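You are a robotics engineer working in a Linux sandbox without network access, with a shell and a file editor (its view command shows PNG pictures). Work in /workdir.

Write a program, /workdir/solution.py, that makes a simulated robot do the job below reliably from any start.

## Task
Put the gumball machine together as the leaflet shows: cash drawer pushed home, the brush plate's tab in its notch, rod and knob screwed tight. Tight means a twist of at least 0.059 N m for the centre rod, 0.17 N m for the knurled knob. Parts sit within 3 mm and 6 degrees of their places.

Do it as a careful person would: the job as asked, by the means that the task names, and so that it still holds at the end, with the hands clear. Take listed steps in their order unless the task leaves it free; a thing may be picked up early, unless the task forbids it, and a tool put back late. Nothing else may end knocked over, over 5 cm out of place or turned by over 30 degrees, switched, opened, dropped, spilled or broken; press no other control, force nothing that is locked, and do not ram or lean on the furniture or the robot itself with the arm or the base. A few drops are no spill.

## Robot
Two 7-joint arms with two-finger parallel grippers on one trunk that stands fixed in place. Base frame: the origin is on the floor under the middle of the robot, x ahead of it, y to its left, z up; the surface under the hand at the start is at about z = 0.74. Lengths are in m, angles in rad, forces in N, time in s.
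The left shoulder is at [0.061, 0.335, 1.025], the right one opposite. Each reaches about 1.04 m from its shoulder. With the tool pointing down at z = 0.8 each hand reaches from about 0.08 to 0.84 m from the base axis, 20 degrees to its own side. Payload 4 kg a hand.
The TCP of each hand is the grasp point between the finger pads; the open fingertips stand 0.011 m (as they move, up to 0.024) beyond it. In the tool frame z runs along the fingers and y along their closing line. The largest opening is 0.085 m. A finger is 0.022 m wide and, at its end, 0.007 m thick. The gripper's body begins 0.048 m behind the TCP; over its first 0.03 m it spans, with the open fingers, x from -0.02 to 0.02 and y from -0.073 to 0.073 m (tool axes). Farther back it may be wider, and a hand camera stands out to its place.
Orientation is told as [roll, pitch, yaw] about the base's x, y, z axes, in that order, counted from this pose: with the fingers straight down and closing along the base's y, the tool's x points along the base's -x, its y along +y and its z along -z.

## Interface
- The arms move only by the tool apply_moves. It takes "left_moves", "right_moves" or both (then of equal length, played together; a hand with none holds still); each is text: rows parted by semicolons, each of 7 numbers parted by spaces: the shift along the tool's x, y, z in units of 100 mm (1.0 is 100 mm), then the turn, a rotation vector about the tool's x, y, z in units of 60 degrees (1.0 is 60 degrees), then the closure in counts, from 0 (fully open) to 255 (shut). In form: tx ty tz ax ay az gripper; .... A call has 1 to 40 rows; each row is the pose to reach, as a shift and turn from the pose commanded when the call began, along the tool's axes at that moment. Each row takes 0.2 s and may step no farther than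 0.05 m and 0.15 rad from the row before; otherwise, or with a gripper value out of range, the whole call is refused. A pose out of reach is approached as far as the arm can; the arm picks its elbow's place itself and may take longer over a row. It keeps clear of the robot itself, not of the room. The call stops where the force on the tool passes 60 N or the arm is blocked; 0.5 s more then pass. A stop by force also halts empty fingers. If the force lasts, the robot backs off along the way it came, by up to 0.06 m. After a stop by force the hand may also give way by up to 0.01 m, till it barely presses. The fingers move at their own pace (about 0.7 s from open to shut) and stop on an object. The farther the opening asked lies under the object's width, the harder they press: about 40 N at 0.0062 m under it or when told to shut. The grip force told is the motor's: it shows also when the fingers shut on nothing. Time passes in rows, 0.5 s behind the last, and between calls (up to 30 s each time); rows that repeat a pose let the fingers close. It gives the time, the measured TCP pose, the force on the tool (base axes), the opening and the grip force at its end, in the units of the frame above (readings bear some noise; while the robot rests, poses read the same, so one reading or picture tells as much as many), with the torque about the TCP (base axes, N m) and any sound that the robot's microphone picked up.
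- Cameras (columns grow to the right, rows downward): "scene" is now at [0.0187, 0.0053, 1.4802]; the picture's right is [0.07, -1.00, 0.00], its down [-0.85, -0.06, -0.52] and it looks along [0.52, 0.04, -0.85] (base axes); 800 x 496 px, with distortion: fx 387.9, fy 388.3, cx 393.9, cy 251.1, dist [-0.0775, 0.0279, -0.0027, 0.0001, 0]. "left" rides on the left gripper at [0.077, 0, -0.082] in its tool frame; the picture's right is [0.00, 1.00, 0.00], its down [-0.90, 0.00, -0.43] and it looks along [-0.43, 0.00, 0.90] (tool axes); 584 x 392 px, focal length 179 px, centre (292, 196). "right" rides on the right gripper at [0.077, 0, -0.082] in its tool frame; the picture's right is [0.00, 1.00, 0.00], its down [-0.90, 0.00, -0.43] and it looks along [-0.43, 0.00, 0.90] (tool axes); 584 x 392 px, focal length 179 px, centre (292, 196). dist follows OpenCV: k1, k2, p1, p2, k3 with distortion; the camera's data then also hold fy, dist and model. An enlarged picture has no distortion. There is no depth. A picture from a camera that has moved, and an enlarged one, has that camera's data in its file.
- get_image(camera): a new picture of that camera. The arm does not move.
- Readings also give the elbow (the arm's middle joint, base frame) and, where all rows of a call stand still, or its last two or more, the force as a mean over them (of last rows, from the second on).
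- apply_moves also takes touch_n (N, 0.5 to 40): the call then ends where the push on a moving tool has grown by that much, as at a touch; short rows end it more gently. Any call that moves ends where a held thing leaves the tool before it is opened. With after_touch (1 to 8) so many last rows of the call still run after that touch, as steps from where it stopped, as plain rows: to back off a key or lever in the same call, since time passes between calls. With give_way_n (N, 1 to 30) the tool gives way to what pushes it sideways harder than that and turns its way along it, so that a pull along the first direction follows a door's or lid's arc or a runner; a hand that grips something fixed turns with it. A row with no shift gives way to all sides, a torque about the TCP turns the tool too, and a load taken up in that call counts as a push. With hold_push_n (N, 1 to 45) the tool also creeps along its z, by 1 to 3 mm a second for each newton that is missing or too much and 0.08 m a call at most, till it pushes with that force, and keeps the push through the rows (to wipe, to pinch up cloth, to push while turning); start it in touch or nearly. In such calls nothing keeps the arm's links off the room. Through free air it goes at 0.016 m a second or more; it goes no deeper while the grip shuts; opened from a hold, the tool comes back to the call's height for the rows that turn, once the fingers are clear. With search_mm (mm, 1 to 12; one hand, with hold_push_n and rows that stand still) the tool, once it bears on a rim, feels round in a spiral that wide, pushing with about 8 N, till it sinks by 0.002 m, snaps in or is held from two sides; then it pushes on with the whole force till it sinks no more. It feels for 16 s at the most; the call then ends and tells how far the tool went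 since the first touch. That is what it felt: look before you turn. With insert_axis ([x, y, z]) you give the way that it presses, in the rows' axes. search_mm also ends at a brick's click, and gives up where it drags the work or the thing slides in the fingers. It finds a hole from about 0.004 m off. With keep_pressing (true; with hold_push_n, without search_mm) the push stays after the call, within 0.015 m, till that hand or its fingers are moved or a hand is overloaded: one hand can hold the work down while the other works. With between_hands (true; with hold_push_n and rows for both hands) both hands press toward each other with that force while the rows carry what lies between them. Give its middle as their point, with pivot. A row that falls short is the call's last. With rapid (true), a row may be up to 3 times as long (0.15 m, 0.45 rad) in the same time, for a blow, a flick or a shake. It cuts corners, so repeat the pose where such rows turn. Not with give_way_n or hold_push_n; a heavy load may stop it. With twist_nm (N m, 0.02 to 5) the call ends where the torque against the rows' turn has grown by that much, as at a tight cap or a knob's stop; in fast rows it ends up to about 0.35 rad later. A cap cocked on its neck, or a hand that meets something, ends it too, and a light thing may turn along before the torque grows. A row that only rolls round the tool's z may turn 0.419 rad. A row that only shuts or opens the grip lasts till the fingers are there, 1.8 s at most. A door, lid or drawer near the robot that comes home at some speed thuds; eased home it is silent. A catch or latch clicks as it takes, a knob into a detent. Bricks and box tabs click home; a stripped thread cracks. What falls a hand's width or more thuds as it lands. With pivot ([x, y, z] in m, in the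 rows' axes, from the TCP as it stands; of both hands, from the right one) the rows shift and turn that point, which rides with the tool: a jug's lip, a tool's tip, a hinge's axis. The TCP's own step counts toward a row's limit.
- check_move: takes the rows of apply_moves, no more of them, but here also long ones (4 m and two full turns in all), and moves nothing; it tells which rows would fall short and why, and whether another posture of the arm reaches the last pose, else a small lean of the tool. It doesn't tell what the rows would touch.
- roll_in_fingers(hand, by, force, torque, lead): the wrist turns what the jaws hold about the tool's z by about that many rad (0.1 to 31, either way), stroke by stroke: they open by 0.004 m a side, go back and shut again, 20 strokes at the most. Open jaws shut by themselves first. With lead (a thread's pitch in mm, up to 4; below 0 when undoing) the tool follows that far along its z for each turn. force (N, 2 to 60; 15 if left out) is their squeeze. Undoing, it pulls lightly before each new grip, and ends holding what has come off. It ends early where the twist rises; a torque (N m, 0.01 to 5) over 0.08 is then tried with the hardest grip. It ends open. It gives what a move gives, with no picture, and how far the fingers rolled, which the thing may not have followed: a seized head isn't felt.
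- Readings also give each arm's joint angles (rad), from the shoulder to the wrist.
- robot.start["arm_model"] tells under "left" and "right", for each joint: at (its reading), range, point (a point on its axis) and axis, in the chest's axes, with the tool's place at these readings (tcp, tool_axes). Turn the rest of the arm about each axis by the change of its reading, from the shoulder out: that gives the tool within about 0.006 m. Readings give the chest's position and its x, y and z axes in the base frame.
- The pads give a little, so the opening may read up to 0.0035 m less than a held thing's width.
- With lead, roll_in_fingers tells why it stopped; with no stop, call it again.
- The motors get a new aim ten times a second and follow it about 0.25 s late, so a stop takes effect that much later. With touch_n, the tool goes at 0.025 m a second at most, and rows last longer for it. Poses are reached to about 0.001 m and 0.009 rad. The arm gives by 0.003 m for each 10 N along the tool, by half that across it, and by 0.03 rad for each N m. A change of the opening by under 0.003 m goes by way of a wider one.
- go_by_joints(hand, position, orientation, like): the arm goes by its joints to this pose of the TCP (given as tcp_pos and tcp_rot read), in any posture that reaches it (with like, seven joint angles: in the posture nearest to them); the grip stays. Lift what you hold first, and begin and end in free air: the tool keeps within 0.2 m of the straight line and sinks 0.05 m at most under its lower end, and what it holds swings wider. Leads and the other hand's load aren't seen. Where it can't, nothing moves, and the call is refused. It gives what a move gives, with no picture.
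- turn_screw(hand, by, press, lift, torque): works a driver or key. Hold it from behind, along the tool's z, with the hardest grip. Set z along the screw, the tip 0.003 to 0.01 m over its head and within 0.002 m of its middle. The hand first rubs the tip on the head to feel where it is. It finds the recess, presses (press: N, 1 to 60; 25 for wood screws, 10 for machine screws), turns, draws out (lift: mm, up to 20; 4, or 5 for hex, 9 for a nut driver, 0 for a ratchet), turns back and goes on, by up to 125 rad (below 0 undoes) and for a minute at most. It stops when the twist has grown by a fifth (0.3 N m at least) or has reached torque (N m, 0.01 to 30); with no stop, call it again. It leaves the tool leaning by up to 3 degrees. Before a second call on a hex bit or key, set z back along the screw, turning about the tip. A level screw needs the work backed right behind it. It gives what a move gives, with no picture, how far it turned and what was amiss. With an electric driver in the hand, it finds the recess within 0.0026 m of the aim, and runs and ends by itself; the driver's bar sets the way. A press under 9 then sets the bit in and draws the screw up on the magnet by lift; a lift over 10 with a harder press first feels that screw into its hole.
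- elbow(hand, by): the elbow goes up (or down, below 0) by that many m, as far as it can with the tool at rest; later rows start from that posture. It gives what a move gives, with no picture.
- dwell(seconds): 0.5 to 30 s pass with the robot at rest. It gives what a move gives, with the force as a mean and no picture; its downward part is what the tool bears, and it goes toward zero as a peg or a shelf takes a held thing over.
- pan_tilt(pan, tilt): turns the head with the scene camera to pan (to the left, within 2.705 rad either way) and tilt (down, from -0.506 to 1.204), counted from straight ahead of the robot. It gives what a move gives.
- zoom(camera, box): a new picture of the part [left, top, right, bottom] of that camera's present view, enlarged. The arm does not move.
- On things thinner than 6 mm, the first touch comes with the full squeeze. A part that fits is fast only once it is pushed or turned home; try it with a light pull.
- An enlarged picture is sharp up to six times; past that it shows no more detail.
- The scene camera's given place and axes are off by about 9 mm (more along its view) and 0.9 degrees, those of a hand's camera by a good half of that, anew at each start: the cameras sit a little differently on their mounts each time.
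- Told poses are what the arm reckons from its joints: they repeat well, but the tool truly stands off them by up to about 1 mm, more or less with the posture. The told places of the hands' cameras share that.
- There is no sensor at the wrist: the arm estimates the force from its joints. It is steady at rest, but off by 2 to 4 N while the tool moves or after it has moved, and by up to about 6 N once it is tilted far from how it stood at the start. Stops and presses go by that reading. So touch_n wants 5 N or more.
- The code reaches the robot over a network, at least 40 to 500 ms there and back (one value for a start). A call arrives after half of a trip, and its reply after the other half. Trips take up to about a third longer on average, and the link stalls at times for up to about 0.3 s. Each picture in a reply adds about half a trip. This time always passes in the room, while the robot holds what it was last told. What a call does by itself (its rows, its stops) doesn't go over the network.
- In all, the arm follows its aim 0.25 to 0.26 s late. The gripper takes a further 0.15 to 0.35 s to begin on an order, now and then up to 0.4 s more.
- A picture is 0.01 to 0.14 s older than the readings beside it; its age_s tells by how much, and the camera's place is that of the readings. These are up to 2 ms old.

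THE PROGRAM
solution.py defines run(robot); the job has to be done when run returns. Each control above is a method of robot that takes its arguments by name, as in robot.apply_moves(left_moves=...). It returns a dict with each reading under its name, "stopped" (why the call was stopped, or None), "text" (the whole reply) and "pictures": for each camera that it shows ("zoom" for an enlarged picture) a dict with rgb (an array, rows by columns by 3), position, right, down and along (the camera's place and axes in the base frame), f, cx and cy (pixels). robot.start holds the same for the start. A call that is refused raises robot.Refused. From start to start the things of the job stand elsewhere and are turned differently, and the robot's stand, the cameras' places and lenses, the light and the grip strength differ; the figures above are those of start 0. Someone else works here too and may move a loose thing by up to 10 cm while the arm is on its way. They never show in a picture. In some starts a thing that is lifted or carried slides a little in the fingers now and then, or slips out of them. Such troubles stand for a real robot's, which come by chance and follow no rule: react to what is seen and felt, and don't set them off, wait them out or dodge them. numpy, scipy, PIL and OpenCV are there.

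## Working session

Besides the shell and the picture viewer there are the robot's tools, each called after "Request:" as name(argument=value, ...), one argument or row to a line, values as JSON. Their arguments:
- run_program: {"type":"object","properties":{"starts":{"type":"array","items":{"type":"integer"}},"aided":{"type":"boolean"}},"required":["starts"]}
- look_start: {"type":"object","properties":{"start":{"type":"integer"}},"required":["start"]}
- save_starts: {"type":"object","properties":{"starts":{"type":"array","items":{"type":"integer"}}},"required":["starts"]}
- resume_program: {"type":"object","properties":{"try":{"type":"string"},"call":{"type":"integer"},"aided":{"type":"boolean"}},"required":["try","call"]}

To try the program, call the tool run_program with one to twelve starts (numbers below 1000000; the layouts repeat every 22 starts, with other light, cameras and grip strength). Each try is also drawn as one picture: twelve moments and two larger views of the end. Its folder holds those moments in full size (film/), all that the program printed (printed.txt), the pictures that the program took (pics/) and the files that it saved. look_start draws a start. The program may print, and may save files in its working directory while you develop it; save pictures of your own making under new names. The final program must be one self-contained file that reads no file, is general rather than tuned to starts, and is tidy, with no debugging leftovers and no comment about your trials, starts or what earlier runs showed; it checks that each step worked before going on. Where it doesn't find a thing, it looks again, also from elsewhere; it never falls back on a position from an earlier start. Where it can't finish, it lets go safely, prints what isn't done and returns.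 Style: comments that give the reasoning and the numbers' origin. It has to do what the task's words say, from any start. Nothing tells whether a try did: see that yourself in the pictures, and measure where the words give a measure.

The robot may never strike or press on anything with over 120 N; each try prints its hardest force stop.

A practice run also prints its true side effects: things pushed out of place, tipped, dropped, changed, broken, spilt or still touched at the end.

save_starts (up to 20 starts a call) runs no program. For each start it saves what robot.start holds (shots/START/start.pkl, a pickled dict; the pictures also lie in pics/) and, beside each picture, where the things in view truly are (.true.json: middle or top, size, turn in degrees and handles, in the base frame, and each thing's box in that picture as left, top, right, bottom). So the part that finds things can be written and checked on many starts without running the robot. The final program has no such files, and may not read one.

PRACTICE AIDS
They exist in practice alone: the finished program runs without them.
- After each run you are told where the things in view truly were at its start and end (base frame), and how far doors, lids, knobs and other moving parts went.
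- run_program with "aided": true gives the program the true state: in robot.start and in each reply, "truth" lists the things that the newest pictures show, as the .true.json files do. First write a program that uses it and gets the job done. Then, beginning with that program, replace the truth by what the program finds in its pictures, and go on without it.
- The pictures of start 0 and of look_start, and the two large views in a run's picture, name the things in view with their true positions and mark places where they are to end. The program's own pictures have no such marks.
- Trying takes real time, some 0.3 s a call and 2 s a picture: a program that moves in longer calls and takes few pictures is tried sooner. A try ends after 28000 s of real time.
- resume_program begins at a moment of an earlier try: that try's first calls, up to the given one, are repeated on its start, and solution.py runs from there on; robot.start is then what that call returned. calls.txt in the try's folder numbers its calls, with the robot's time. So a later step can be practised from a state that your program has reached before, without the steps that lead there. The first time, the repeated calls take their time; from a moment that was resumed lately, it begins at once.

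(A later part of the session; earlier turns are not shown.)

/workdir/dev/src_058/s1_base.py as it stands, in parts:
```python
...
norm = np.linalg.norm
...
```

```bash
cd /workdir; cat > dev/chk_end.py <<'EOF'
import numpy as np
# body(x,y,yaw), drawer(x,y,yaw), wheel, plate(x,y,yaw), globe, ring, lid, rod, knob
R={102:((.524,.152,-138),(.509,.132,-138),(.528,.148),(.526,.149,-138),(.527,.148),(.527,.148),(.528,.147),(.528,.148),(.528,.148)),
107:((.528,.145,-3),(.553,.15,-3),(.529,.151),(.528,.148,-3),(.528,.151),(.528,.151),(.528,.152),(.529,.151),(.529,.151)),
200:((.528,.051,-20),(.553,.048,-20),(.531,.057),(.53,.054,-20),(.531,.056),(.531,.057),(.531,.057),(.531,.056),(.531,.056)),
206:((.693,.282,167),(.669,.282,167),(.692,.277),(.693,.28,167),(.692,.277),(.692,.277),(.692,.277),(.692,.276),(.692,.276)),
209:((.503,-.023,-60),(.521,-.041,-60),(.509,-.02),(.506,-.022,-60),(.508,-.02),(.509,-.02),(.509,-.02),(.509,-.02),(.509,-.02)),
213:((.591,.015,47),(.604,.036,47),(.587,.019),(.59,.017,48),(.587,.019),(.587,.019),(.587,.019),(.587,.019),(.587,.019)),
216:((.574,.101,-50),(.594,.086,-50),(.579,.105),(.577,.103,-50),(.578,.105),(.578,.105),(.579,.105),(.579,.105),(.579,.105)),
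219:((.555,.03,-165),(.533,.018,-165),(.556,.024),(.556,.027,-166),(.556,.024),(.557,.024),(.557,.024),(.556,.024),(.556,.024)),
221:((.656,.186,36),(.672,.204,36),(.653,.19),(.654,.188,37),(.653,.19),(.653,.19),(.653,.191),(.653,.19),(.653,.19))}
for k,r in R.items():
    a=np.radians(r[0][2]); M=np.array([[np.cos(a),np.sin(a)],[-np.sin(a),np.cos(a)]]); ax=np.array(r[7])
    d=M@(np.array(r[1][:2])-ax)*1000
    off=[np.linalg.norm(np.array(p)-ax)*1000 for p in (r[2],r[4],r[5],r[6],r[8])]
    print(k,'drawer from axis',d.round(1),'plate turn',r[3][2]-r[0][2],'max off axis %.1f'%max(off))
EOF
python3 dev/chk_end.py; cat src/s4_find.py; sed -n '/globe=/,/ring=/p' src/s2_shapes.py; sed -n 1,125p src/s2_shapes.py
```

```text
102 drawer from axis [24.8 -0.8] plate turn 0 max off axis 1.0
107 drawer from axis [24.   0.3] plate turn 0 max off axis 1.4
200 drawer from axis [23.4  0. ] plate turn 0 max off axis 1.0
206 drawer from axis [23.8 -0.7] plate turn 0 max off axis 1.0
209 drawer from axis [24.2 -0.1] plate turn 0 max off axis 1.0
213 drawer from axis [24.  -0.8] plate turn 1 max off axis 0.0
216 drawer from axis [24.2 -0.7] plate turn 0 max off axis 1.0
219 drawer from axis [23.8 -0.2] plate turn -1 max off axis 1.0
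221 drawer from axis [23.6  0.2] plate turn 1 max off axis 1.0

# ---------------------------------------------------------------- finding things

CELL = 0.004
CELLS = np.stack(np.meshgrid(np.arange(0.1, 1.3, CELL), np.arange(-0.9, 0.9, CELL), [TABLE],
                             indexing='ij'), axis=-1)[:, :, 0]


def lookup(chart, points):
    """The values that a chart over CELLS has under these points."""
    index = np.rint((points[..., :2] - CELLS[0, 0, :2]) / CELL).astype(int)
    index = np.clip(index, 0, np.array(chart.shape) - 1)
    return chart[index[..., 0], index[..., 1]]


def disc(radius):
    size = 2 * round(radius / CELL) + 1
    return cv2.getStructuringElement(cv2.MORPH_ELLIPSE, (size, size))


def largest(mask):
    """The largest connected piece of a mask."""
    labels = cv2.connectedComponents(mask.astype(np.uint8))[1]
    return labels == 1 + np.bincount(labels[labels > 0] - 1, minlength=1).argmax()


def depth_in(mask):
    """How far each cell lies inside the mask; below 0 outside."""
    inner, outer = (cv2.distanceTransform(m.astype(np.uint8), cv2.DIST_L2, 5) for m in (mask, ~mask))
    return (inner - outer) * CELL


class Table:
    """Charts of the table, from a picture of the scene camera.

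    top:  how far a cell lies inside the free table top.
    room: how far it is from anything tall. Whatever ends the view of the green top (leaflet,
          cartons, wall) counts as tall, and so does all that is behind it.
    backdrop: the top with its notches closed, for a part not yet found may have cut those.
    """

    def __init__(self, view, parts):
        pixels = view.pixels(CELLS)
        green = view.sample(view.colours['other'] < 0.5, pixels).astype(np.uint8)
        green = largest(cv2.morphologyEx(green, cv2.MORPH_OPEN, disc(0.008)))
        if not green.any():
            raise GiveUp('the table is not in sight')
        hull = cv2.fillConvexPoly(np.zeros(green.shape, np.uint8),
                                  cv2.convexHull(cv2.findNonZero(green.astype(np.uint8))), 1) > 0
        offset = (CELLS - view.eye)[..., :2]
        distance = norm(offset, axis=2)
        ray = np.rint((np.arctan2(offset[..., 1], offset[..., 0]) + np.pi) / 0.012).astype(int)
        far = np.full(ray.max() + 1, distance[green].min() + 0.1)
        np.maximum.at(far, ray[green], distance[green])
        # Where a part ends the view, the table goes on as far as on both sides of it.
        cut = view.sample(view.cover(parts, 6) > 0, pixels) & (abs(distance - far[ray]) < 0.01)
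        clear = np.setdiff1d(np.arange(len(far)), ray[cut])
        for i in np.unique(ray[cut]):
            after = np.searchsorted(clear, i)
            far[i] = max(far[i], far[clear[max(after - 1, 0):after + 1]].min())
        low = distance <= far[ray]
        for name, pose in parts.items():
            low |= norm((CELLS - pose[:3, 3])[..., :2], axis=2) < SHAPES[name].radius
        self.top, self.room = depth_in(hull & low), depth_in(low)
        self.backdrop = cv2.morphologyEx((self.top > 0.006).astype(np.uint8), cv2.MORPH_CLOSE, disc(0.1))


def steps(span, step):
    return np.arange(-round(span / step), round(span / step) + 1) * step


def settle_on(view, shape, pose, span, turn=0.1):
    """The frame of a part that is known to within span and turn. Its height and lean stay."""
    period, radius = shape.period, shape.radius
    if lying(pose):
        period, radius = 2 * np.pi, max(radius, shape.height / 2)
    fine, guess = min(1.5 * MM, radius / 8), pose
    for step in sorted({max(min(span / 6, radius / 4), fine), fine}, reverse=True):
        poses = [turned(pose, put(pose, shape.middle), t * UP) for t in steps(min(period / 2, turn), step / radius)]
        shifts = np.array(list(product(steps(span, step), steps(span, step), [0])))
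        pose = view.search(shape, poses, shifts, step)
        span, turn = 1.4 * step, 1.4 * step / radius
    # Between its steps, the search can miss a sharp match for one that is a whole edge off.
    return view.best(shape, (view.fit(shape, start, np.r_[SLIDE, TURN[:period > 0]]) for start in (pose, guess)))


def at_any_height(view, shape, pose, span):
    """The same for a camera whose mount is not yet measured, and whose height may be 20 mm off."""
    ray = view.eye - put(pose, shape.middle)
    poses = (settle_on(view, shape, moved(pose, np.r_[z * ray / ray[2], 0, 0, 0]), span) for z in steps(0.02, 0.004))
    return view.fit(shape, view.best(shape, poses), np.r_[SLIDE, LIFT, TURN[:shape.period > 0]])


def loosened(view, shape, pose):
    """The frame with any height and lean, if the picture speaks for that: the part may rest on
    something, or be caught on its way down."""
    middle = put(pose, shape.middle)
    leans = [np.zeros(3), *(lean * unit(way) for lean in steps(0.4, 0.1)[5:] for way in np.arange(12) * np.pi / 6)]
    ray = (view.eye - middle) / (view.eye - middle)[2]
    shifts = np.array([[x, y, 0] + z * ray for x, y, z in
                       product(steps(0.003, 0.0015), steps(0.003, 0.0015), steps(0.008, 0.004) + 0.004)])
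    starts = (pose, view.search(shape, [turned(pose, middle, lean) for lean in leans], shifts, 0.0015))
    # A round part's turn about its own axis doesn't show, and is left alone.
    freedom = np.r_[SLIDE, LIFT, np.c_[np.zeros((3, 3)), pose[:3, :3].T][:3 if shape.period else 2]]
    free = view.best(shape, (view.fit(shape, start, freedom) for start in starts))
    differs = free[:3, 2] @ pose[:3, 2] < np.cos(LEVEL) or put(free, shape.middle)[2] - middle[2] > 0.002
    sunk = shape.ground(free)[2, 3] < TABLE - 0.002
    better = view.evidence(shape, free) > 1.1 * max(view.evidence(shape, pose), 0) + 2
    return free if differs and better and not sunk else pose


def locate(view, shape, guess, span, refine=settle_on):
    """The frame of a part whose turn is unknown."""
    pose = settle_on(view, shape, guess, span, np.inf)
    poses = [pose]
    if shape.flip:
        poses.append(pose @ upright((2 * shape.flip * MM, 0), np.pi, 0))
    if lying(pose):     # a coarse search can't tell its ends from each other, or from its sides
        poses = [turned(pose, put(pose, shape.middle), quarters * np.pi / 2 * UP) for quarters in range(4)]
        poses = [view.search(shape, [pose], steps(shape.height / 4, MM)[:, None] * pose[:3, 2] * [1, 1, 0], MM)
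                 for pose in poses]
    if len(poses) > 1 or refine is not settle_on:
        poses = [refine(view, shape, pose, 0.005) for pose in poses]
    return view.best(shape, poses)


def turned_to_fit(view, shape, pose):
    """The frame with its turn searched anew: a small thing like the plate's tab only counts once
    the place is exact."""
    turns = steps(shape.period / 2, 1.5 * MM / shape.radius)
    pose = view.search(shape, [pose @ upright((0, 0), turn, 0) for turn in turns], np.zeros((1, 3)), 1.5 * MM)
    return view.fit(shape, pose, np.r_[SLIDE, TURN])


def front_of(view, body):
    """The body's frame with its four sides told apart, or None if the view doesn't tell. Seen from
    above, the chrome coin handle stands out before the table, which shows on both its flanks."""
    chrome = view.colours['other'] * (1 - view.colours['red'])
    sides, signs = [body @ upright((0, 0), i * np.pi / 2, 0) for i in range(4)], np.full(4, np.nan)
    for i, side in enumerate(sides):
        handle, flanks = (view.project(shape, side)[1] for shape in (HANDLE, FLANKS))
        if view.sample(1 - view.blind, handle).sum() > 10:
            signs[i] = view.sample(chrome, handle).mean() - view.sample(chrome, flanks).sum() / max(len(flanks), 5)
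    likely, possible = np.flatnonzero(signs > 0.55), np.flatnonzero(~(signs < 0.2))
    return next((sides[found[0]] for found in (likely, possible) if len(found) == 1), None)


def candidates(view, name, table, rest):
    """Frames where the picture may show this part resting so, with their matches. Patches of the
    part's colour and size are proposed, and the edges decide."""
    shape = SHAPES[name]
    radius, height = np.array(shape.patch) * MM
    height = put(rest, height * UP)[2]
    raised = CELLS + height * UP
    behind = view.eye + (raised - view.eye) * (view.eye[2] - TABLE) / (view.eye[2] - TABLE - height)
    colour = view.sample(view.colours[shape.colour] * (1 - view.hidden), view.pixels(raised))
    colour = (colour * lookup(table.backdrop, behind)).astype(np.float32)
    inner, outer = (cv2.filter2D(colour, -1, disc(r) / disc(r).sum()) for r in (radius, 1.6 * radius))
    score = cv2.GaussianBlur(inner - 0.6 * outer, (0, 0), 1)
    peaks = np.argwhere((score == cv2.dilate(score, disc(0.7 * radius)))
                        & (score > max(0.3 * score.max(), 0.05)))
    found = []
    for i, j in sorted(peaks, key=lambda at: -score[at[0], at[1]])[:3 if shape.period else 7]:
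        span = 0.036 if name == 'rod' else max(0.5 * shape.radius, 0.01)
        pose = locate(view, shape, upright(CELLS[i, j]) @ rest, span)
        found.append((view.match(shape, pose)[0], pose))
    return found
    globe=Shape([arc(26.1, 111.5), arc(23, 113), arc(39, 0.3)],
                walls=[(41.5, 0, 8), (26.1, 100, 113)], ball=(57.7, 47.8, 8, 98),
                colour='glass', patch=(52, 48), falls=[1.27, 1.59, 1.9, 2.16], faint=0.8),
    ring=Shape([arc(29.8, 13), arc(29.8, 0), arc(21.9, 13), arc(12, 13), arc(8.1, 13)],

# ---------------------------------------------------------------- the parts

def arc(radius, z, first=0, last=360, step=3):
    """Points and directions of a level circle or a piece of one."""
    count = max(int(np.radians(last - first) * radius / step), (last - first) // 30, 2)
    angles = np.radians(first + (last - first) * (np.arange(count) + 0.5) / count)
    return np.c_[radius * unit(angles) + z * UP, unit(angles + np.pi / 2)]


def line(*stops, step=3):
    """Points and directions of straight edges from stop to stop."""
    pieces = []
    for a, b in zip(np.array(stops, float), np.array(stops[1:], float)):
        count = max(2, int(norm(b - a) / step))
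        along = (np.arange(count)[:, None] + 1) / (count + 1)
        pieces.append(np.c_[a + (b - a) * along, np.tile((b - a) / norm(b - a), (count, 1))])
    return np.vstack(pieces)


def oblong(x0, x1, y0, y1, z):
    return line((x0, y0, z), (x1, y0, z), (x1, y1, z), (x0, y1, z), (x0, y0, z))


def hexagon(radius, z):
    return line(*(radius * unit(np.radians(30 + 60 * np.arange(7.0))) + z * UP), step=1.5)


class Shape:
    """What a camera can see of a part, in the part's own frame.

    edges:  arcs and lines.
    walls:  (radius, bottom, top) of round walls, whose outline depends on the viewpoint.
    ball:   (radius, middle's height, bottom, top) of a round belly, likewise.
    chrome: the polished walls of a round part that may come to lie on its side.
    bore:   the radius of a hole in the foot, which only shows from well below.
    tubes:  (inner radius, outer radius, bottom, top), and
    blocks: (x0, x1, y0, y1, bottom, top): the solids that hide edges behind them.
    period: the turn after which it looks the same; 0 for any turn.
    flip:   the x about which it looks nearly the same after half a turn, if any.
    colour: its class in View.colours, and patch: (radius, height) of a disc that shows it.
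    falls:  the leans in which it may come to lie after a fall, and can be stood up from.
    faint:  how clearly its edges show, if less than those of the others.
    """

    def __init__(self, edges, walls=(), ball=None, chrome=(), bore=None, tubes=(), blocks=(),
                 period=0.0, flip=None, colour=None, patch=None, falls=(), faint=1.0):
        self.fixed, self.walls, self.ball, self.chrome = np.vstack(edges), walls, ball, chrome
        self.bore, self.tubes, self.blocks, self.period = bore, tubes, blocks, period
        self.flip, self.colour, self.patch, self.faint = flip, colour, patch, faint
        circle = unit(np.arange(16) * np.pi / 8)
        self.solids = [corners(*block) * MM for block in blocks]
        self.solids += [np.r_[r * circle + low * UP, r * circle + high * UP] * MM
                        for *_, r, low, high in (*tubes, *walls * bool(ball))]
        if ball:
            radius, middle, low, high = ball
            self.solids.append(np.vstack([np.sqrt(radius ** 2 - (z - middle) ** 2) * circle + z * UP
                                          for z in np.linspace(low, high, 10)]) * MM)
        self.hull = np.vstack(self.solids)
        self.height = self.hull[:, 2].max()
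        self.radius = norm(self.hull[:, :2], axis=1).max()
        self.middle = self.height / 2 * UP
        self.rests = [self.laid(spin([0, lean, 0])) for lean in (0, *falls)]
        # For planning, upright columns: middle x and y, half length and width, rounding, top.
        columns = [((x0 + x1) / 2, (y0 + y1) / 2, (x1 - x0) / 2, (y1 - y0) / 2, 0, top)
                   for x0, x1, y0, y1, _, top in blocks]
        columns += [(0, 0, 0, 0, r, top) for *_, r, _, top in (*tubes, *walls)]
        if ball:
            columns += [(0, 0, 0, 0, ball[0] * np.cos(a), ball[1] + ball[0] * np.sin(a + 0.35))
                        for a in (0, 0.35, 0.7)]
        self.columns = np.array(columns) * MM

    def laid(self, axes):
        """The part's frame when it rests with these axes on the ground, its middle over the origin."""
        return frame(-axes @ self.middle * [1, 1, 0] - (self.hull @ axes[2]).min() * UP, axes)

    def ground(self, pose):
        """The level frame under the part's middle, at the height of its lowest point."""
        return upright(put(pose, self.middle), z=put(pose, self.hull)[:, 2].min())

    def spread(self, pose):
        """How far the part reaches over the ground from its middle."""
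        return norm((put(pose, self.hull) - put(pose, self.middle))[:, :2], axis=1).max()

    def strip(self, direction, reach):
        """The shape without the edges that lie farther than this (mm) from its axis, that way."""
        shape = copy(self)
        shape.fixed = self.fixed[abs(self.fixed[:, :3] @ direction) < reach]
        return shape

    def edges(self, pose, camera):
        """The points and directions (own frame, m) of the edges that the camera's place sees."""
        eye = (camera - pose[:3, 3]) @ pose[:3, :3] / MM
        found, facing = [self.fixed], np.arctan2(eye[1], eye[0])
        walls = [(np.arccos(wall[0] / norm(eye[:2])), *wall) for wall in self.walls if norm(eye[:2]) > wall[0]]
        if self.chrome and lying(pose):
            # Such a wall only shows where it mirrors what is above the table: for 45 degrees on both
            # sides of the direction halfway between the eye's and straight up.
            facing += wrap(np.arctan2(pose[2, 1], pose[2, 0]) - facing) / 2
            walls = [(np.pi / 4, *wall) for wall in self.chrome]
            found = [self.fixed[abs(wrap(np.arctan2(self.fixed[:, 1], self.fixed[:, 0]) - facing)) < np.pi / 4]]
        for (half, radius, low, high), side in product(walls, (-1, 1)):
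            foot = radius * unit(facing + side * half)
            found.append(line(foot + low * UP, foot + high * UP))
        if self.ball:
            radius, middle, low, high = self.ball
            sight = eye - middle * UP
            share = radius / norm(sight)
            axes = np.linalg.svd(sight[None])[2][[1, 2, 0]]
            ring = arc(radius * np.sqrt(1 - share ** 2), 0)
            ring = np.c_[ring[:, :3] @ axes + sight * share ** 2 + middle * UP, ring[:, 3:] @ axes]
            found.append(ring[(ring[:, 2] > low) & (ring[:, 2] < high)])
        if self.bore and eye[2] < -0.4 * norm(eye):
            found.append(arc(self.bore, 0, step=1))
        found = np.vstack(found)
        rays = eye - found[:, :3]
        rays /= norm(rays, axis=1, keepdims=True)
        x, y, z = (found[:, None, :3] + rays[:, None] * np.geomspace(1.5, 130, 40)[:, None]).T
        r = np.hypot(x, y)
        skin = 0.4      # so that an edge isn't hidden by the solid that it belongs to
        hidden = np.zeros(x.shape, bool)
        for inner, outer, low, high in self.tubes:
            hidden |= ((r > inner + skin * (inner > 0)) & (r < outer - skin)
                       & (z > low) & (z < high - skin))
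        for x0, x1, y0, y1, low, high in self.blocks:
```

View /workdir/runs/060_start221/film.png

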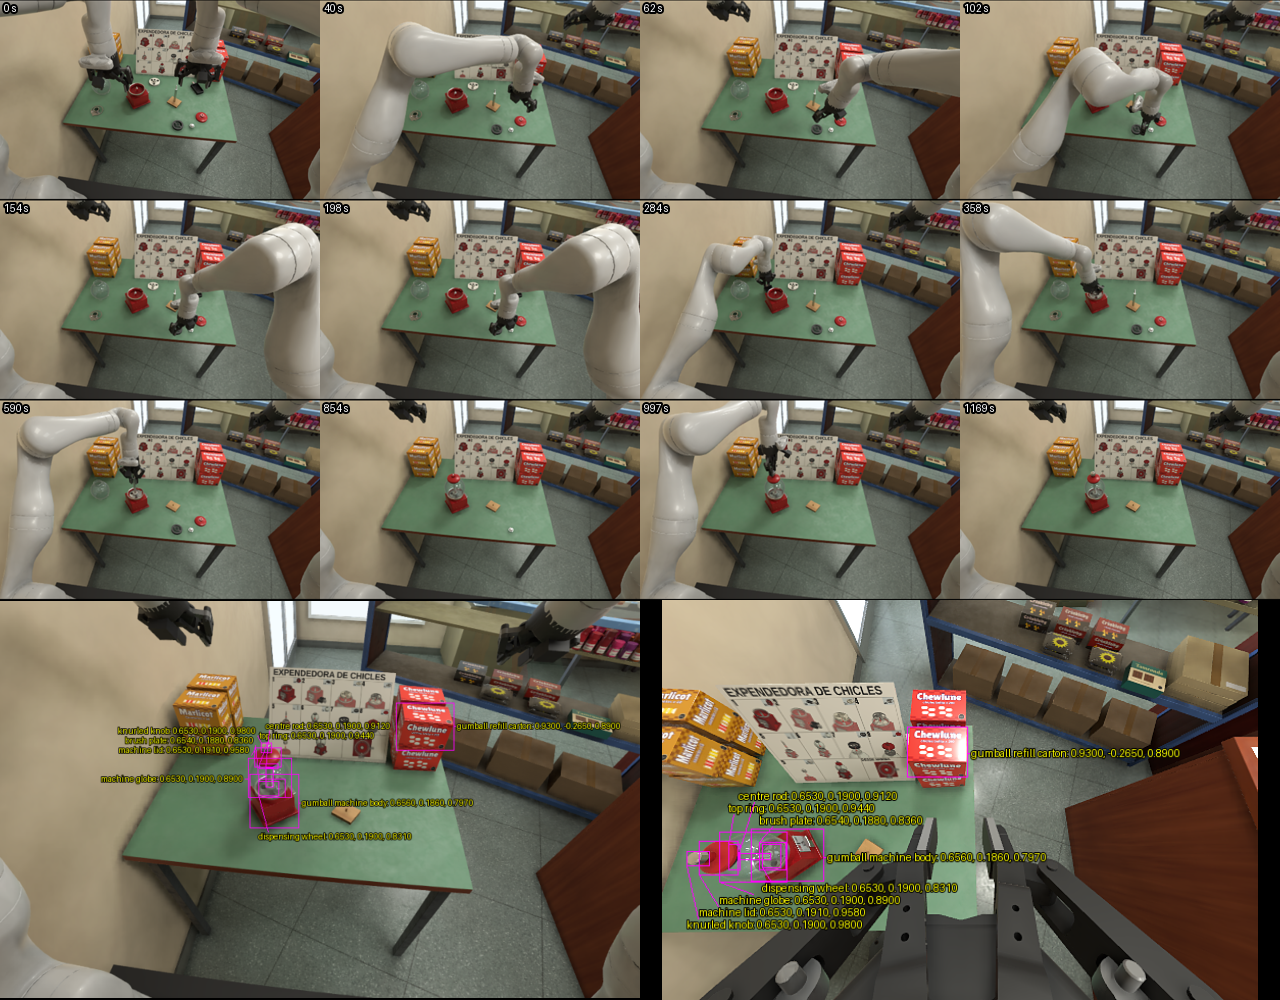

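```bash
cd /workdir; cat src/s3_view.py; sed -n 290,472p src/s6_plan.py
```

```text
# ---------------------------------------------------------------- pictures

def ramp(value, low, high):
    return np.clip((value - low) / (high - low), 0, 1)


def camera_of(picture):
    return frame(picture['position'], np.array([picture['right'], picture['down'], picture['along']]).T)


def zoom_box(picture, camera, points):
    """The part of a camera's whole picture that shows these points, at most six times enlarged."""
    size = np.array(picture['rgb'].shape[1::-1])
    local = put(np.linalg.inv(camera), points)
    pixels = local[:, :2] / np.maximum(local[:, 2:], 0.02) * picture['f'] + [picture['cx'], picture['cy']]
    low, high = np.clip([pixels.min(axis=0), pixels.max(axis=0)], 0, size)
    extent = size * np.clip(((high - low) / size).max(), 1 / 6, 1)
    corner = np.clip((low + high - extent) / 2, 0, size - extent)
    return [int(value) for value in (*corner, *(corner + extent))]


class View:
    """A picture without distortion. mount corrects the told frame of its camera: a shift and a
    turn, both in the camera's axes."""

    def __init__(self, picture, told, mount):
        self.rgb, self.told, self.focal = picture['rgb'], told, picture['f']
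        self.centre = np.array([picture['cx'], picture['cy']]) - 0.5
        self.size = np.array(self.rgb.shape[1::-1])
        # blind: what is never of account in this view, such as the fingers. hidden: what isn't now.
        self.hidden = self.blind = np.zeros(self.rgb.shape[:2], np.uint8)
        self.fields = {}
        self.remount(mount)

    def remount(self, mount):
        camera = self.told @ frame(mount[:3], spin(mount[3:]))
        self.eye, self.axes = camera[:3, 3], camera[:3, :3]

    def pixels(self, points):
        local = (points - self.eye) @ self.axes
        return local[..., :2] / np.maximum(local[..., 2:], 0.005) * self.focal + self.centre

    def scale(self, pose, points):
        """Pixels for each metre, at these points of a part."""
        middle = put(pose, points.sum(axis=0) / max(len(points), 1))
        return self.focal / max((middle - self.eye) @ self.axes[:, 2], 0.04)

    def inside(self, pixels):
        return ((pixels > 2) & (pixels < self.size - 3)).all(axis=-1)

    def sample(self, image, pixels):
        """The image's values at these pixels; 0 outside it."""
        u, v = np.moveaxis(np.rint(np.clip(pixels, 0, self.size - 1)).astype(int), -1, 0)
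        return image[v, u] * self.inside(pixels)

    def outline(self, pose, solids, margin=2):
        """A mask of what these convex solids cover."""
        mask = np.zeros_like(self.hidden)
        for solid in solids:
            hull = cv2.convexHull(np.clip(self.pixels(put(pose, solid)), -2e4, 2e4).astype(np.int32))
            cv2.fillConvexPoly(mask, hull, 1)
        return cv2.dilate(mask, np.ones((2 * margin + 1,) * 2, np.uint8))

    def cover(self, things, margin=2):
        """A mask of what these things (name: frame) cover, with so many pixels round them, and at
        least the 2.5 mm that their outlines blur in a close view."""
        mask = np.zeros_like(self.hidden)
        for name, pose in things.items():
            shape = SHAPES[name]
            mask |= self.outline(pose, shape.solids, max(margin, round(0.0025 * self.scale(pose, shape.hull))))
        return mask

    def hide(self, things):
        """From now on, these things (name: frame) are left out of account."""
        self.hidden = self.blind | self.cover(things)

    def focus(self, pose, things):
        """Hides what stands before this frame. The globe can be seen through."""
        eye = upright(self.eye)
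        self.hide({name: other for name, other in things.items()
                   if name != 'globe' and apart(other, pose) > 0.03 and apart(other, eye) < apart(pose, eye)})

    @cached_property
    def channels(self):
        """Light and two hues. Logarithms make contrasts independent of the light. Red counts
        double: glass and chrome differ from the green table by little else."""
        red, green, blue = np.log(self.rgb.astype(np.float32) + 16).transpose(2, 0, 1)
        return np.dstack([(red + green + blue) / 3, 2 * (red - green), blue - green])

    @cached_property
    def colours(self):
        """How much each pixel belongs to each class of colour, from 0 to 1. All is taken against
        the table's own colour, which takes out the light and the camera's cast."""
        smooth = cv2.GaussianBlur(self.channels, (0, 0), 1.2)
        greenness = -smooth[..., 1] / 2 - smooth[..., 2]
        table = np.median(smooth[greenness > 0.7 * np.percentile(greenness, 97)], axis=0)
        light, red, blue = (smooth - table).transpose(2, 0, 1)
        red = red / 2
        other = ramp(np.hypot(red, blue), 0.06, 0.14)
        pale = other * ramp(-red, -0.75, -0.6) * ramp(blue, -0.1, 0.0)
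        return dict(other=other, pale=pale, glass=ramp(red + blue, 0.03, 0.12),
                    red=ramp(red, 0.8, 1.0),
                    wood=ramp(red, 0.4, 0.5) * ramp(-blue, 0.0, 0.1) * ramp(-red, -1.1, -0.9),
                    black=pale * ramp(-light, 0.3, 0.6),
                    white=pale * ramp(light, 0.05, 0.25))

    def field(self, blur):
        """The edges at this scale, as complex numbers: the size tells how clear an edge is (0 to
        1), the phase is twice its normal's angle, so it doesn't matter which side is lighter."""
        blur = 2 ** (round(2 * np.log2(max(blur, 1))) / 2)
        if blur not in self.fields:
            smooth = cv2.GaussianBlur(self.channels, (0, 0), blur)
            gx, gy = (cv2.Sobel(smooth, -1, i, 1 - i, scale=blur / 8) for i in (1, 0))
            xx, yy, xy = (gx * gx).sum(axis=2), (gy * gy).sum(axis=2), (gx * gy).sum(axis=2)
            peak = cv2.dilate(xx + yy, np.ones((2 * int(blur) + 1,) * 2, np.uint8))
            grain = 3 * np.median((xx + yy)[::4, ::4]) + 0.012 ** 2
            self.fields[blur] = (xx - yy + 2j * xy) / (peak + grain)
        return self.fields[blur]

    def project(self, shape, pose):
        """The shape's visible edge points (own frame), their pixels and the edges' normals."""
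        points, directions = shape.edges(pose, self.eye)
        pixels = self.pixels(put(pose, points))
        along = self.pixels(put(pose, points + 1e-4 * directions)) - pixels
        normals = along[:, ::-1] * [1, -1] / (norm(along, axis=1, keepdims=True) + 1e-9)
        return points, pixels, normals

    def search(self, shape, poses, shifts, step):
        """The best of these frames with any of these shifts, which lie a step apart."""
        best, field = (-np.inf, poses[0]), None
        for pose in poses:
            points, _, normals = self.project(shape, pose)
            if field is None:
                field = self.field(0.7 * step * self.scale(pose, points))
            pixels = self.pixels(put(pose, points) + shifts[:, None])
            clear = (self.sample(field, pixels) * (normals @ [1, -1j]) ** 2).real
            score = ((clear - 0.2) * self.sample(1 - self.hidden, pixels)).sum(axis=1)
            if score.max() > best[0]:
                best = (score.max(), moved(pose, np.r_[shifts[score.argmax()], 0, 0, 0]))
        return best[1]

    def clearness(self, shape, pose):
        """For each edge point of the shape: how clear its edge is, and whether it is in sight."""
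        points, pixels, normals = self.project(shape, pose)
        shown = self.sample(1 - self.hidden, pixels)
        field = self.field(0.5 * MM * self.scale(pose, points))
        return (self.sample(field, pixels) * (normals @ [1, -1j]) ** 2).real * shown, shown

    def match(self, shape, pose):
        """How clearly the picture shows the shape's edges there, and what share of them it could
        show; both from 0 to 1."""
        clear, shown = self.clearness(shape, pose)
        return clear.sum() / max(shown.sum(), 12) / shape.faint, shown.sum() / max(len(shown), 1)

    def evidence(self, shape, pose):
        """An edge that shows speaks for the frame, one that should and doesn't against it."""
        clear, shown = self.clearness(shape, pose)
        return (clear - 0.25 * shown).sum()

    def bareness(self, shape, pose, others):
        """The share of bare table in a band round the shape, where no other things cover it."""
        inner, outer = (self.outline(pose, shape.solids, round(width * self.scale(pose, shape.hull)))
                        for width in (0.003, 0.009))
        band = outer > (inner | self.blind | self.cover(others, 6))
        return 1 - self.colours['other'][band].sum() / max(band.sum(), 1)

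    def best(self, shape, poses):
        return max(poses, key=lambda pose: self.evidence(shape, pose))

    def snap(self, shape, pose, reach):
        """For the shape's edge points, the clearest edges within reach: points, pixels, normals."""
        points, pixels, normals = self.project(shape, pose)
        keep = self.sample(1 - self.hidden, pixels) > 0
        points, pixels, normals = points[keep], pixels[keep], normals[keep]
        if not len(points):
            return points, pixels, normals
        reach = max(reach * self.scale(pose, points), 1.5)
        across = np.arange(-np.ceil(reach) - 1.5, np.ceil(reach) + 1.6, 0.5)
        profile = 0
        for along in (-3, -1.5, 0, 1.5, 3):
            grid = ((pixels + along * normals[:, ::-1] * [1, -1])[:, None]
                    + across[:, None] * normals[:, None]).astype(np.float32)
            profile = profile + cv2.remap(self.channels, grid[..., 0], grid[..., 1], cv2.INTER_LINEAR,
                                          borderMode=cv2.BORDER_REPLICATE) / 5
        slope = norm(profile[:, 4:] + profile[:, 3:-1] - profile[:, 1:-3] - profile[:, :-4], axis=2)
        across = across[2:-2]
        left, middle, right = slope[:, :-2], slope[:, 1:-1], slope[:, 2:]
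        peaks = np.sqrt(middle) * ((middle >= left) & (middle > right) & (middle > 0.03))
        peaks *= np.exp(-(across[1:-1] / reach) ** 2)
        pick = np.arange(len(points)), peaks.argmax(axis=1)
        bend = np.minimum(left[pick] - 2 * middle[pick] + right[pick], -1e-6)
        offset = across[1:-1][pick[1]] + 0.25 * (left[pick] - right[pick]) / bend
        keep = peaks[pick] > 0
        return points[keep], (pixels + offset[:, None] * normals)[keep], normals[keep]

    def misses(self, pose, snapped):
        """By how many mm the shape's edges miss the snapped ones."""
        points, pixels, normals = snapped
        miss = ((self.pixels(put(pose, points)) - pixels) * normals).sum(axis=1)
        return miss / (self.scale(pose, points) * MM)

    def fit(self, shape, pose, freedom, reaches=(2.5, 1.5, 0.8, 0.6)):
        """The frame that lays the shape's edges on the picture's. freedom: the directions, as rows
        of shift and turn, in which it may change."""
        # Unknowns of like size: 1 is a mm, or a turn that moves the part's rim by about that.
        freedom = np.asarray(freedom, float) * [MM, MM, MM, 0.02, 0.02, 0.02]
        for reach in reaches:
            snapped = self.snap(shape, pose, reach * MM)
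            if len(snapped[0]) < 8:
                break
            change = solve(lambda x: self.misses(moved(pose, x @ freedom), snapped),
                           len(freedom), reach / 3)
            pose = moved(pose, change @ freedom)
        return pose


def solve(misses, count, tolerance):
    """Least squares from zero, with little weight on misses far over the tolerance. A weak pull
    toward zero keeps unknowns at rest that the picture doesn't tell."""
    return least_squares(lambda x: np.r_[misses(x), 0.03 * x], np.zeros(count), loss='cauchy',
                         f_scale=tolerance, xtol=1e-4, ftol=1e-5, max_nfev=30).x


SLIDE, TURN, LIFT, LEAN = np.eye(6)[[0, 1]], np.eye(6)[[5]], np.eye(6)[[2]], np.eye(6)[[3, 4]]

        """The arms and tilts that reach over the body with this part."""
        over = body @ upright((0, 0), z=HOVER[name] + 0.004)
        return [(arm, tilt) for arm, tilt in product(self.arms, TILTS)
                if 0 <= tilt <= GRIPS[name].lean and self.nominal(arm, name, over, tilt)]

    def spots(self, radius, things):
        """Places on the table for a part of this radius, and how much room it has at each."""
        spots = CELLS[::5, ::5][self.table.top[::5, ::5] > radius + 0.02]
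        lumps = np.c_[spots, np.tile([radius, 0], (len(spots), 1))][:, None]
        return spots, np.minimum(gaps(lumps, things), lookup(self.table.room, spots) - radius - 0.01)

    def placings(self, arm, name, held, spot, things, axes):
        """Plans to set a part, held so, down at this spot, leaning as with these axes; the best
        first."""
        rest, plans = SHAPES[name].laid(axes), []
        unturned = arm.pose_for(upright(spot) @ rest, held)[3]
        for turn in (0, 0.6, -0.6, 1.2, -1.2, 1.8, -1.8, 2.4, -2.4):
            goal = upright(spot, arm.azimuth(spot) + turn - unturned) @ rest
            pose = arm.pose_for(goal, held)
            poses = [pose, backed(pose, BACK), shifted(pose, RAISE * UP)]
            plans.append(Plan(self.price(arm, poses, hand_lumps(GRIPS[name].opening), things), arm, pose, goal))
        return ranked(plans)

    def refuge(self, arm, things, taken):
        """A plan to be rid of the held part, as it was and near where it came from, but not at
        the places taken."""
        name, others = arm.load, without(things, arm.load)
        axes = things[name][:3, :3] if lean_of(things[name]) > TIPPED else np.eye(3)
        spots, free = self.spots(SHAPES[name].spread(things[name]), others)
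        for place in taken:
            free[norm(spots - place, axis=1) < 0.12] = 0
        cost = norm(spots - things[name][:3, 3], axis=1) + 12 * np.maximum(0.05 - free, 0)
        plans = (best_of(self.placings(arm, name, arm.held, spots[i], others, axes))
                 for i in np.argsort(cost) if free[i] > 0.012)
        return next(filter(None, plans), None)

    def aside(self, name, things, lanes, site):
        """A plan to stand the part clear of the lanes, if possible where it can be mounted from
        once the body is at the site. A part that has tipped over may need more than one such step."""
        part, shape, others = things[name], SHAPES[name], without(things, name)
        spots, free = self.spots(shape.spread(part), others)
        free = np.minimum(free, self.spots(shape.spread(part), {'body': site})[1] - 0.01)
        if len(lanes):
            beside = norm(spots[:, None, :2] - lanes[:, :2], axis=2) - lanes[:, 3] - shape.radius
            free = np.minimum(free, np.maximum(beside, lanes[:, 2] - lanes[:, 4] - TABLE - shape.height).min(axis=1))
        # A spot is good if it is near, roomy and at an easy reach for an arm that can mount the part.
        helpers = [arm for arm, _ in self.mounters(name, site)] or self.arms
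        strain = np.min([abs(norm(spots[:, :2] - arm.shoulder[:2], axis=1) - 0.53) for arm in helpers], axis=0)
        way = norm(spots[:, :2] - part[:2, 3], axis=1)
        cost = way + 12 * np.maximum(0.05 - free, 0) + 6 * np.maximum(strain - 0.11, 0)
        grips = self.grips(name, part, things, STEEP) or self.grips(name, part, things)
        grips = distinct(grips, bool(GRIPS[name].headings))
        grips = [plan for plan in grips if plan.cost < grips[0].cost + 0.5][:8]
        # What blocks the drawer now is cleared away before its turn.
        later = {'body': site} if len(lanes) else {**others, 'body': site}
        plans, stopgap = [], None
        for i in [i for i in np.argsort(cost) if free[i] > 0.022]:
            if plans and cost[i] + grips[0].cost > cheapest(plans).cost or len(plans) > 5:
                break
            for plan in grips:
                held, axes = np.linalg.inv(tool_frame(plan.grip)) @ part, righted(part, plan.grip)
                stands = lean_of(axes) < TIPPED
                placings = self.placings(plan.arm, name, held, spots[i], others, axes)
                for placing in placings[:1 if stands and not GRIPS[name].headings else None]:
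                    option = plan._replace(cost=plan.cost + placing.cost + cost[i], goal=placing.goal)
                    stopgap = stopgap or (option if way[i] > 0.04 and stands else None)
                    onward = (self.direct(name, placing.goal, later) if stands
                              else best_of(self.grips(name, placing.goal, later, STEEP)))
                    if onward:
                        plans.append(option._replace(cost=option.cost + onward.cost))
        return cheapest(plans) or stopgap

    def pushing(self, things):
        """A plan for shut fingertips to push the drawer home; its pose is the one at the end."""
        drawer, plans = seat_of('drawer', things['body']), []
        out = drawer[:3, 0]
        for arm, side, tilt in product(self.arms, (0, np.pi), TILTS[:6]):
            azimuth = arm.azimuth(drawer[:3, 3])
            pose = grip_pose('drawer', drawer, azimuth + wrap(yaw_of(drawer) + side - azimuth), tilt)
            # From the grip on the handle to behind it: its last 7.5 mm, half a pad, and what a
            # tilt brings forward of the pad over the handle's height.
            pose = shifted(pose, out * (0.0075 + 0.011 / np.cos(tilt) + 0.007 * abs(np.tan(tilt)) - standoff(tilt)))
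            poses = [pose, shifted(pose, 0.036 * out), shifted(pose, 0.036 * out + 0.06 * UP)]
            plans.append(Plan(self.price(arm, poses, hand_lumps(0.0), without(things, 'drawer')), arm, pose, None))
        return best_of(plans)

    def drawer_lane(self, fixed):
        """The cost and the lumps of the easiest way to put the drawer in, or None."""
        drawer, options = seat_of('drawer', fixed['body']), []
        push = self.pushing(fixed)
        for arm, side, tilt in product(self.arms if push else (), (0, np.pi), TILTS[:5]):
            held = np.linalg.inv(tool_frame(grip_pose('drawer', drawer, yaw_of(drawer) + side, tilt))) @ drawer
            options.append((self.mounting(arm, 'drawer', held, fixed)[0], arm, held))
        cost, arm, held = min(options, key=lambda option: option[0], default=(np.inf, None, None))
        if cost == np.inf:
            return None
        poses = [arm.pose_for(seat_of('drawer', fixed['body'], out=out), held)
                 for out in np.linspace(DRAWER_IN, DRAWER_CLEAR, 4)]
        lumps = np.r_[hand_lumps(GRIPS['drawer'].opening), part_lumps('drawer', held)]
        return cost + push.cost, np.vstack([*along(poses, lumps), *along([push.grip], hand_lumps(0.0))])

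    def site(self, things):
        """Where the body is to stand. Returns its frame, the lanes that its way there and the
        drawer's need, and the parts in those. Each part to be handled twice costs 1."""
        body = things['body']
        fixed = {name: things[name] for name in ('block', 'rod') if name in things}
        loose = without(things, 'body', *fixed)
        picks = {name: {(arm, tilt) for arm, tilt in product(self.arms, TILTS)
                        if self.nominal(arm, name, moved(things[name], np.r_[RAISE * UP, 0, 0, 0]), tilt)}
                 for name in ORDER[1:] if name in things}
        options = []
        for shift in product(steps(0.24, 0.02), steps(0.24, 0.02), [0]):
            site, way = moved(body, np.r_[shift, 0, 0, 0]), norm(shift)
            if way and (way < 0.025 or lookup(self.table.top, site[:3, 3]) < 0.09
                        or lookup(self.table.room, site[:3, 3]) < 0.13):
                continue
            # A shifted body ends a few mm off its aim, so it is aimed well inside the reach.
            spare = moved(site, np.r_[0.012 * unit(0.0) * bool(way), 0, 0, 0])
            able = {name: set(self.mounters(name, spare)) for name in ORDER[1:]}
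            if not all(able.values()) or 'rod' in picks and not able['rod'] & picks['rod']:
                continue
            track = np.vstack([part_lumps('body', moved(body, np.r_[np.array(shift) * share, 0, 0, 0]))
                               for share in np.linspace(0.3, 1, 2 + int(way / 0.03))])[:None if way else 0]
            if way and gaps(track, fixed) < 0.008:
                continue
            blockers = {name for name in loose if way and gaps(track, {name: loose[name]}) < 0.008}
            twice = {name for name in picks if not able[name] & picks[name]}
            options.append((0.7 * bool(way) + 6 * way, blockers, twice, site, track))
        best = None
        for cost, blockers, twice, site, track in sorted(options, key=lambda o: o[0] + len(o[1] | o[2])):
            if best and cost + len(blockers | twice) > best[0]:
                break
            lane = self.drawer_lane({**fixed, 'body': site})
            if lane:
                blockers = blockers | {name for name in without(loose, 'drawer')
                                       if gaps(lane[1], {name: loose[name]}) < 0.01}
                cost += lane[0] + len(blockers | twice)
                if not best or cost < best[0]:
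                    best = (cost, site, np.r_[track, lane[1]], sorted(blockers))
        if not best:
            raise GiveUp('there is no place for the body where the hands can work on it')
        return best[1:]

    def route(self, arm, goal, lumps, things, least):
        """Poses that lead up, over and down to the goal: as low as the things allow, but at
        least this high. Near tall things the hand turns on a detour toward the robot."""
        def polar(pose):
            azimuth = arm.azimuth(pose)
            return np.r_[norm(pose[:2] - arm.shoulder[:2]), azimuth / 2, pose[2], pose[3] - azimuth, pose[4:]]

        def plain(pose):
            return np.r_[arm.shoulder[:2] + pose[0] * unit(2 * pose[1])[:2], pose[2], pose[3] + 2 * pose[1], pose[4:]]

        def raised(pose, height):
            """Up there the wrist may not bend far enough, so an empty hand gives up some tilt."""
            poses = [np.r_[pose[:2], max(pose[2], height), pose[3], share * pose[4:]] for share in (1, 0.5, 0)]
            return next((pose for pose in poses if arm.load or arm.reaches(arm.in_reach(plain(pose)))), poses[0])

        start, end = polar(arm.pose), polar(goal)
        best = None
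        for height, detour in product(np.arange(least, 1.2, 0.025), (0, 0.5, 1)):
            up, over = raised(start, height), raised(end, height)
            place = (up[:3] + over[:3]) / 2
            place[:2] += detour * (np.array([0.5, -0.2 * arm.sign]) - place[:2])
            stops = [start, up, *([np.r_[place, up[3:]], np.r_[place, over[3:]]] if detour else []), over, end]
            poses = [arm.pose] + [arm.in_reach(plain(pose)) for a, b in zip(stops, stops[1:]) if norm(b - a) > 1e-4
                                  for pose in between(a, b, 0.022, 0.09)] + [goal]
            swept = along(poses, lumps)
            way = np.r_[0, np.cumsum(norm(np.diff(poses, axis=0)[:, :2], axis=1))]
            lacks = []
            for gap in (gaps(swept, things), self.room(swept)):
                # Near its ends, a way needs no more room than they have.
                need = np.minimum(0.022, np.minimum(gap[0] + way / 3, gap[-1] + (way[-1] - way) / 3) - 0.003)
                lacks.append(max((need - gap).max(), 0))
            cost = 50 * lacks[0] + 10 * lacks[1] + height + 0.05 * detour
            if not best or cost < best[0]:
                best = (cost, lacks[0], poses[1:])
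            if best[0] <= height + 0.025:
                break
        if best[1] > 0.012:
            raise Setback(f'the {arm.side} hand has no free way')
        return best[2]
```

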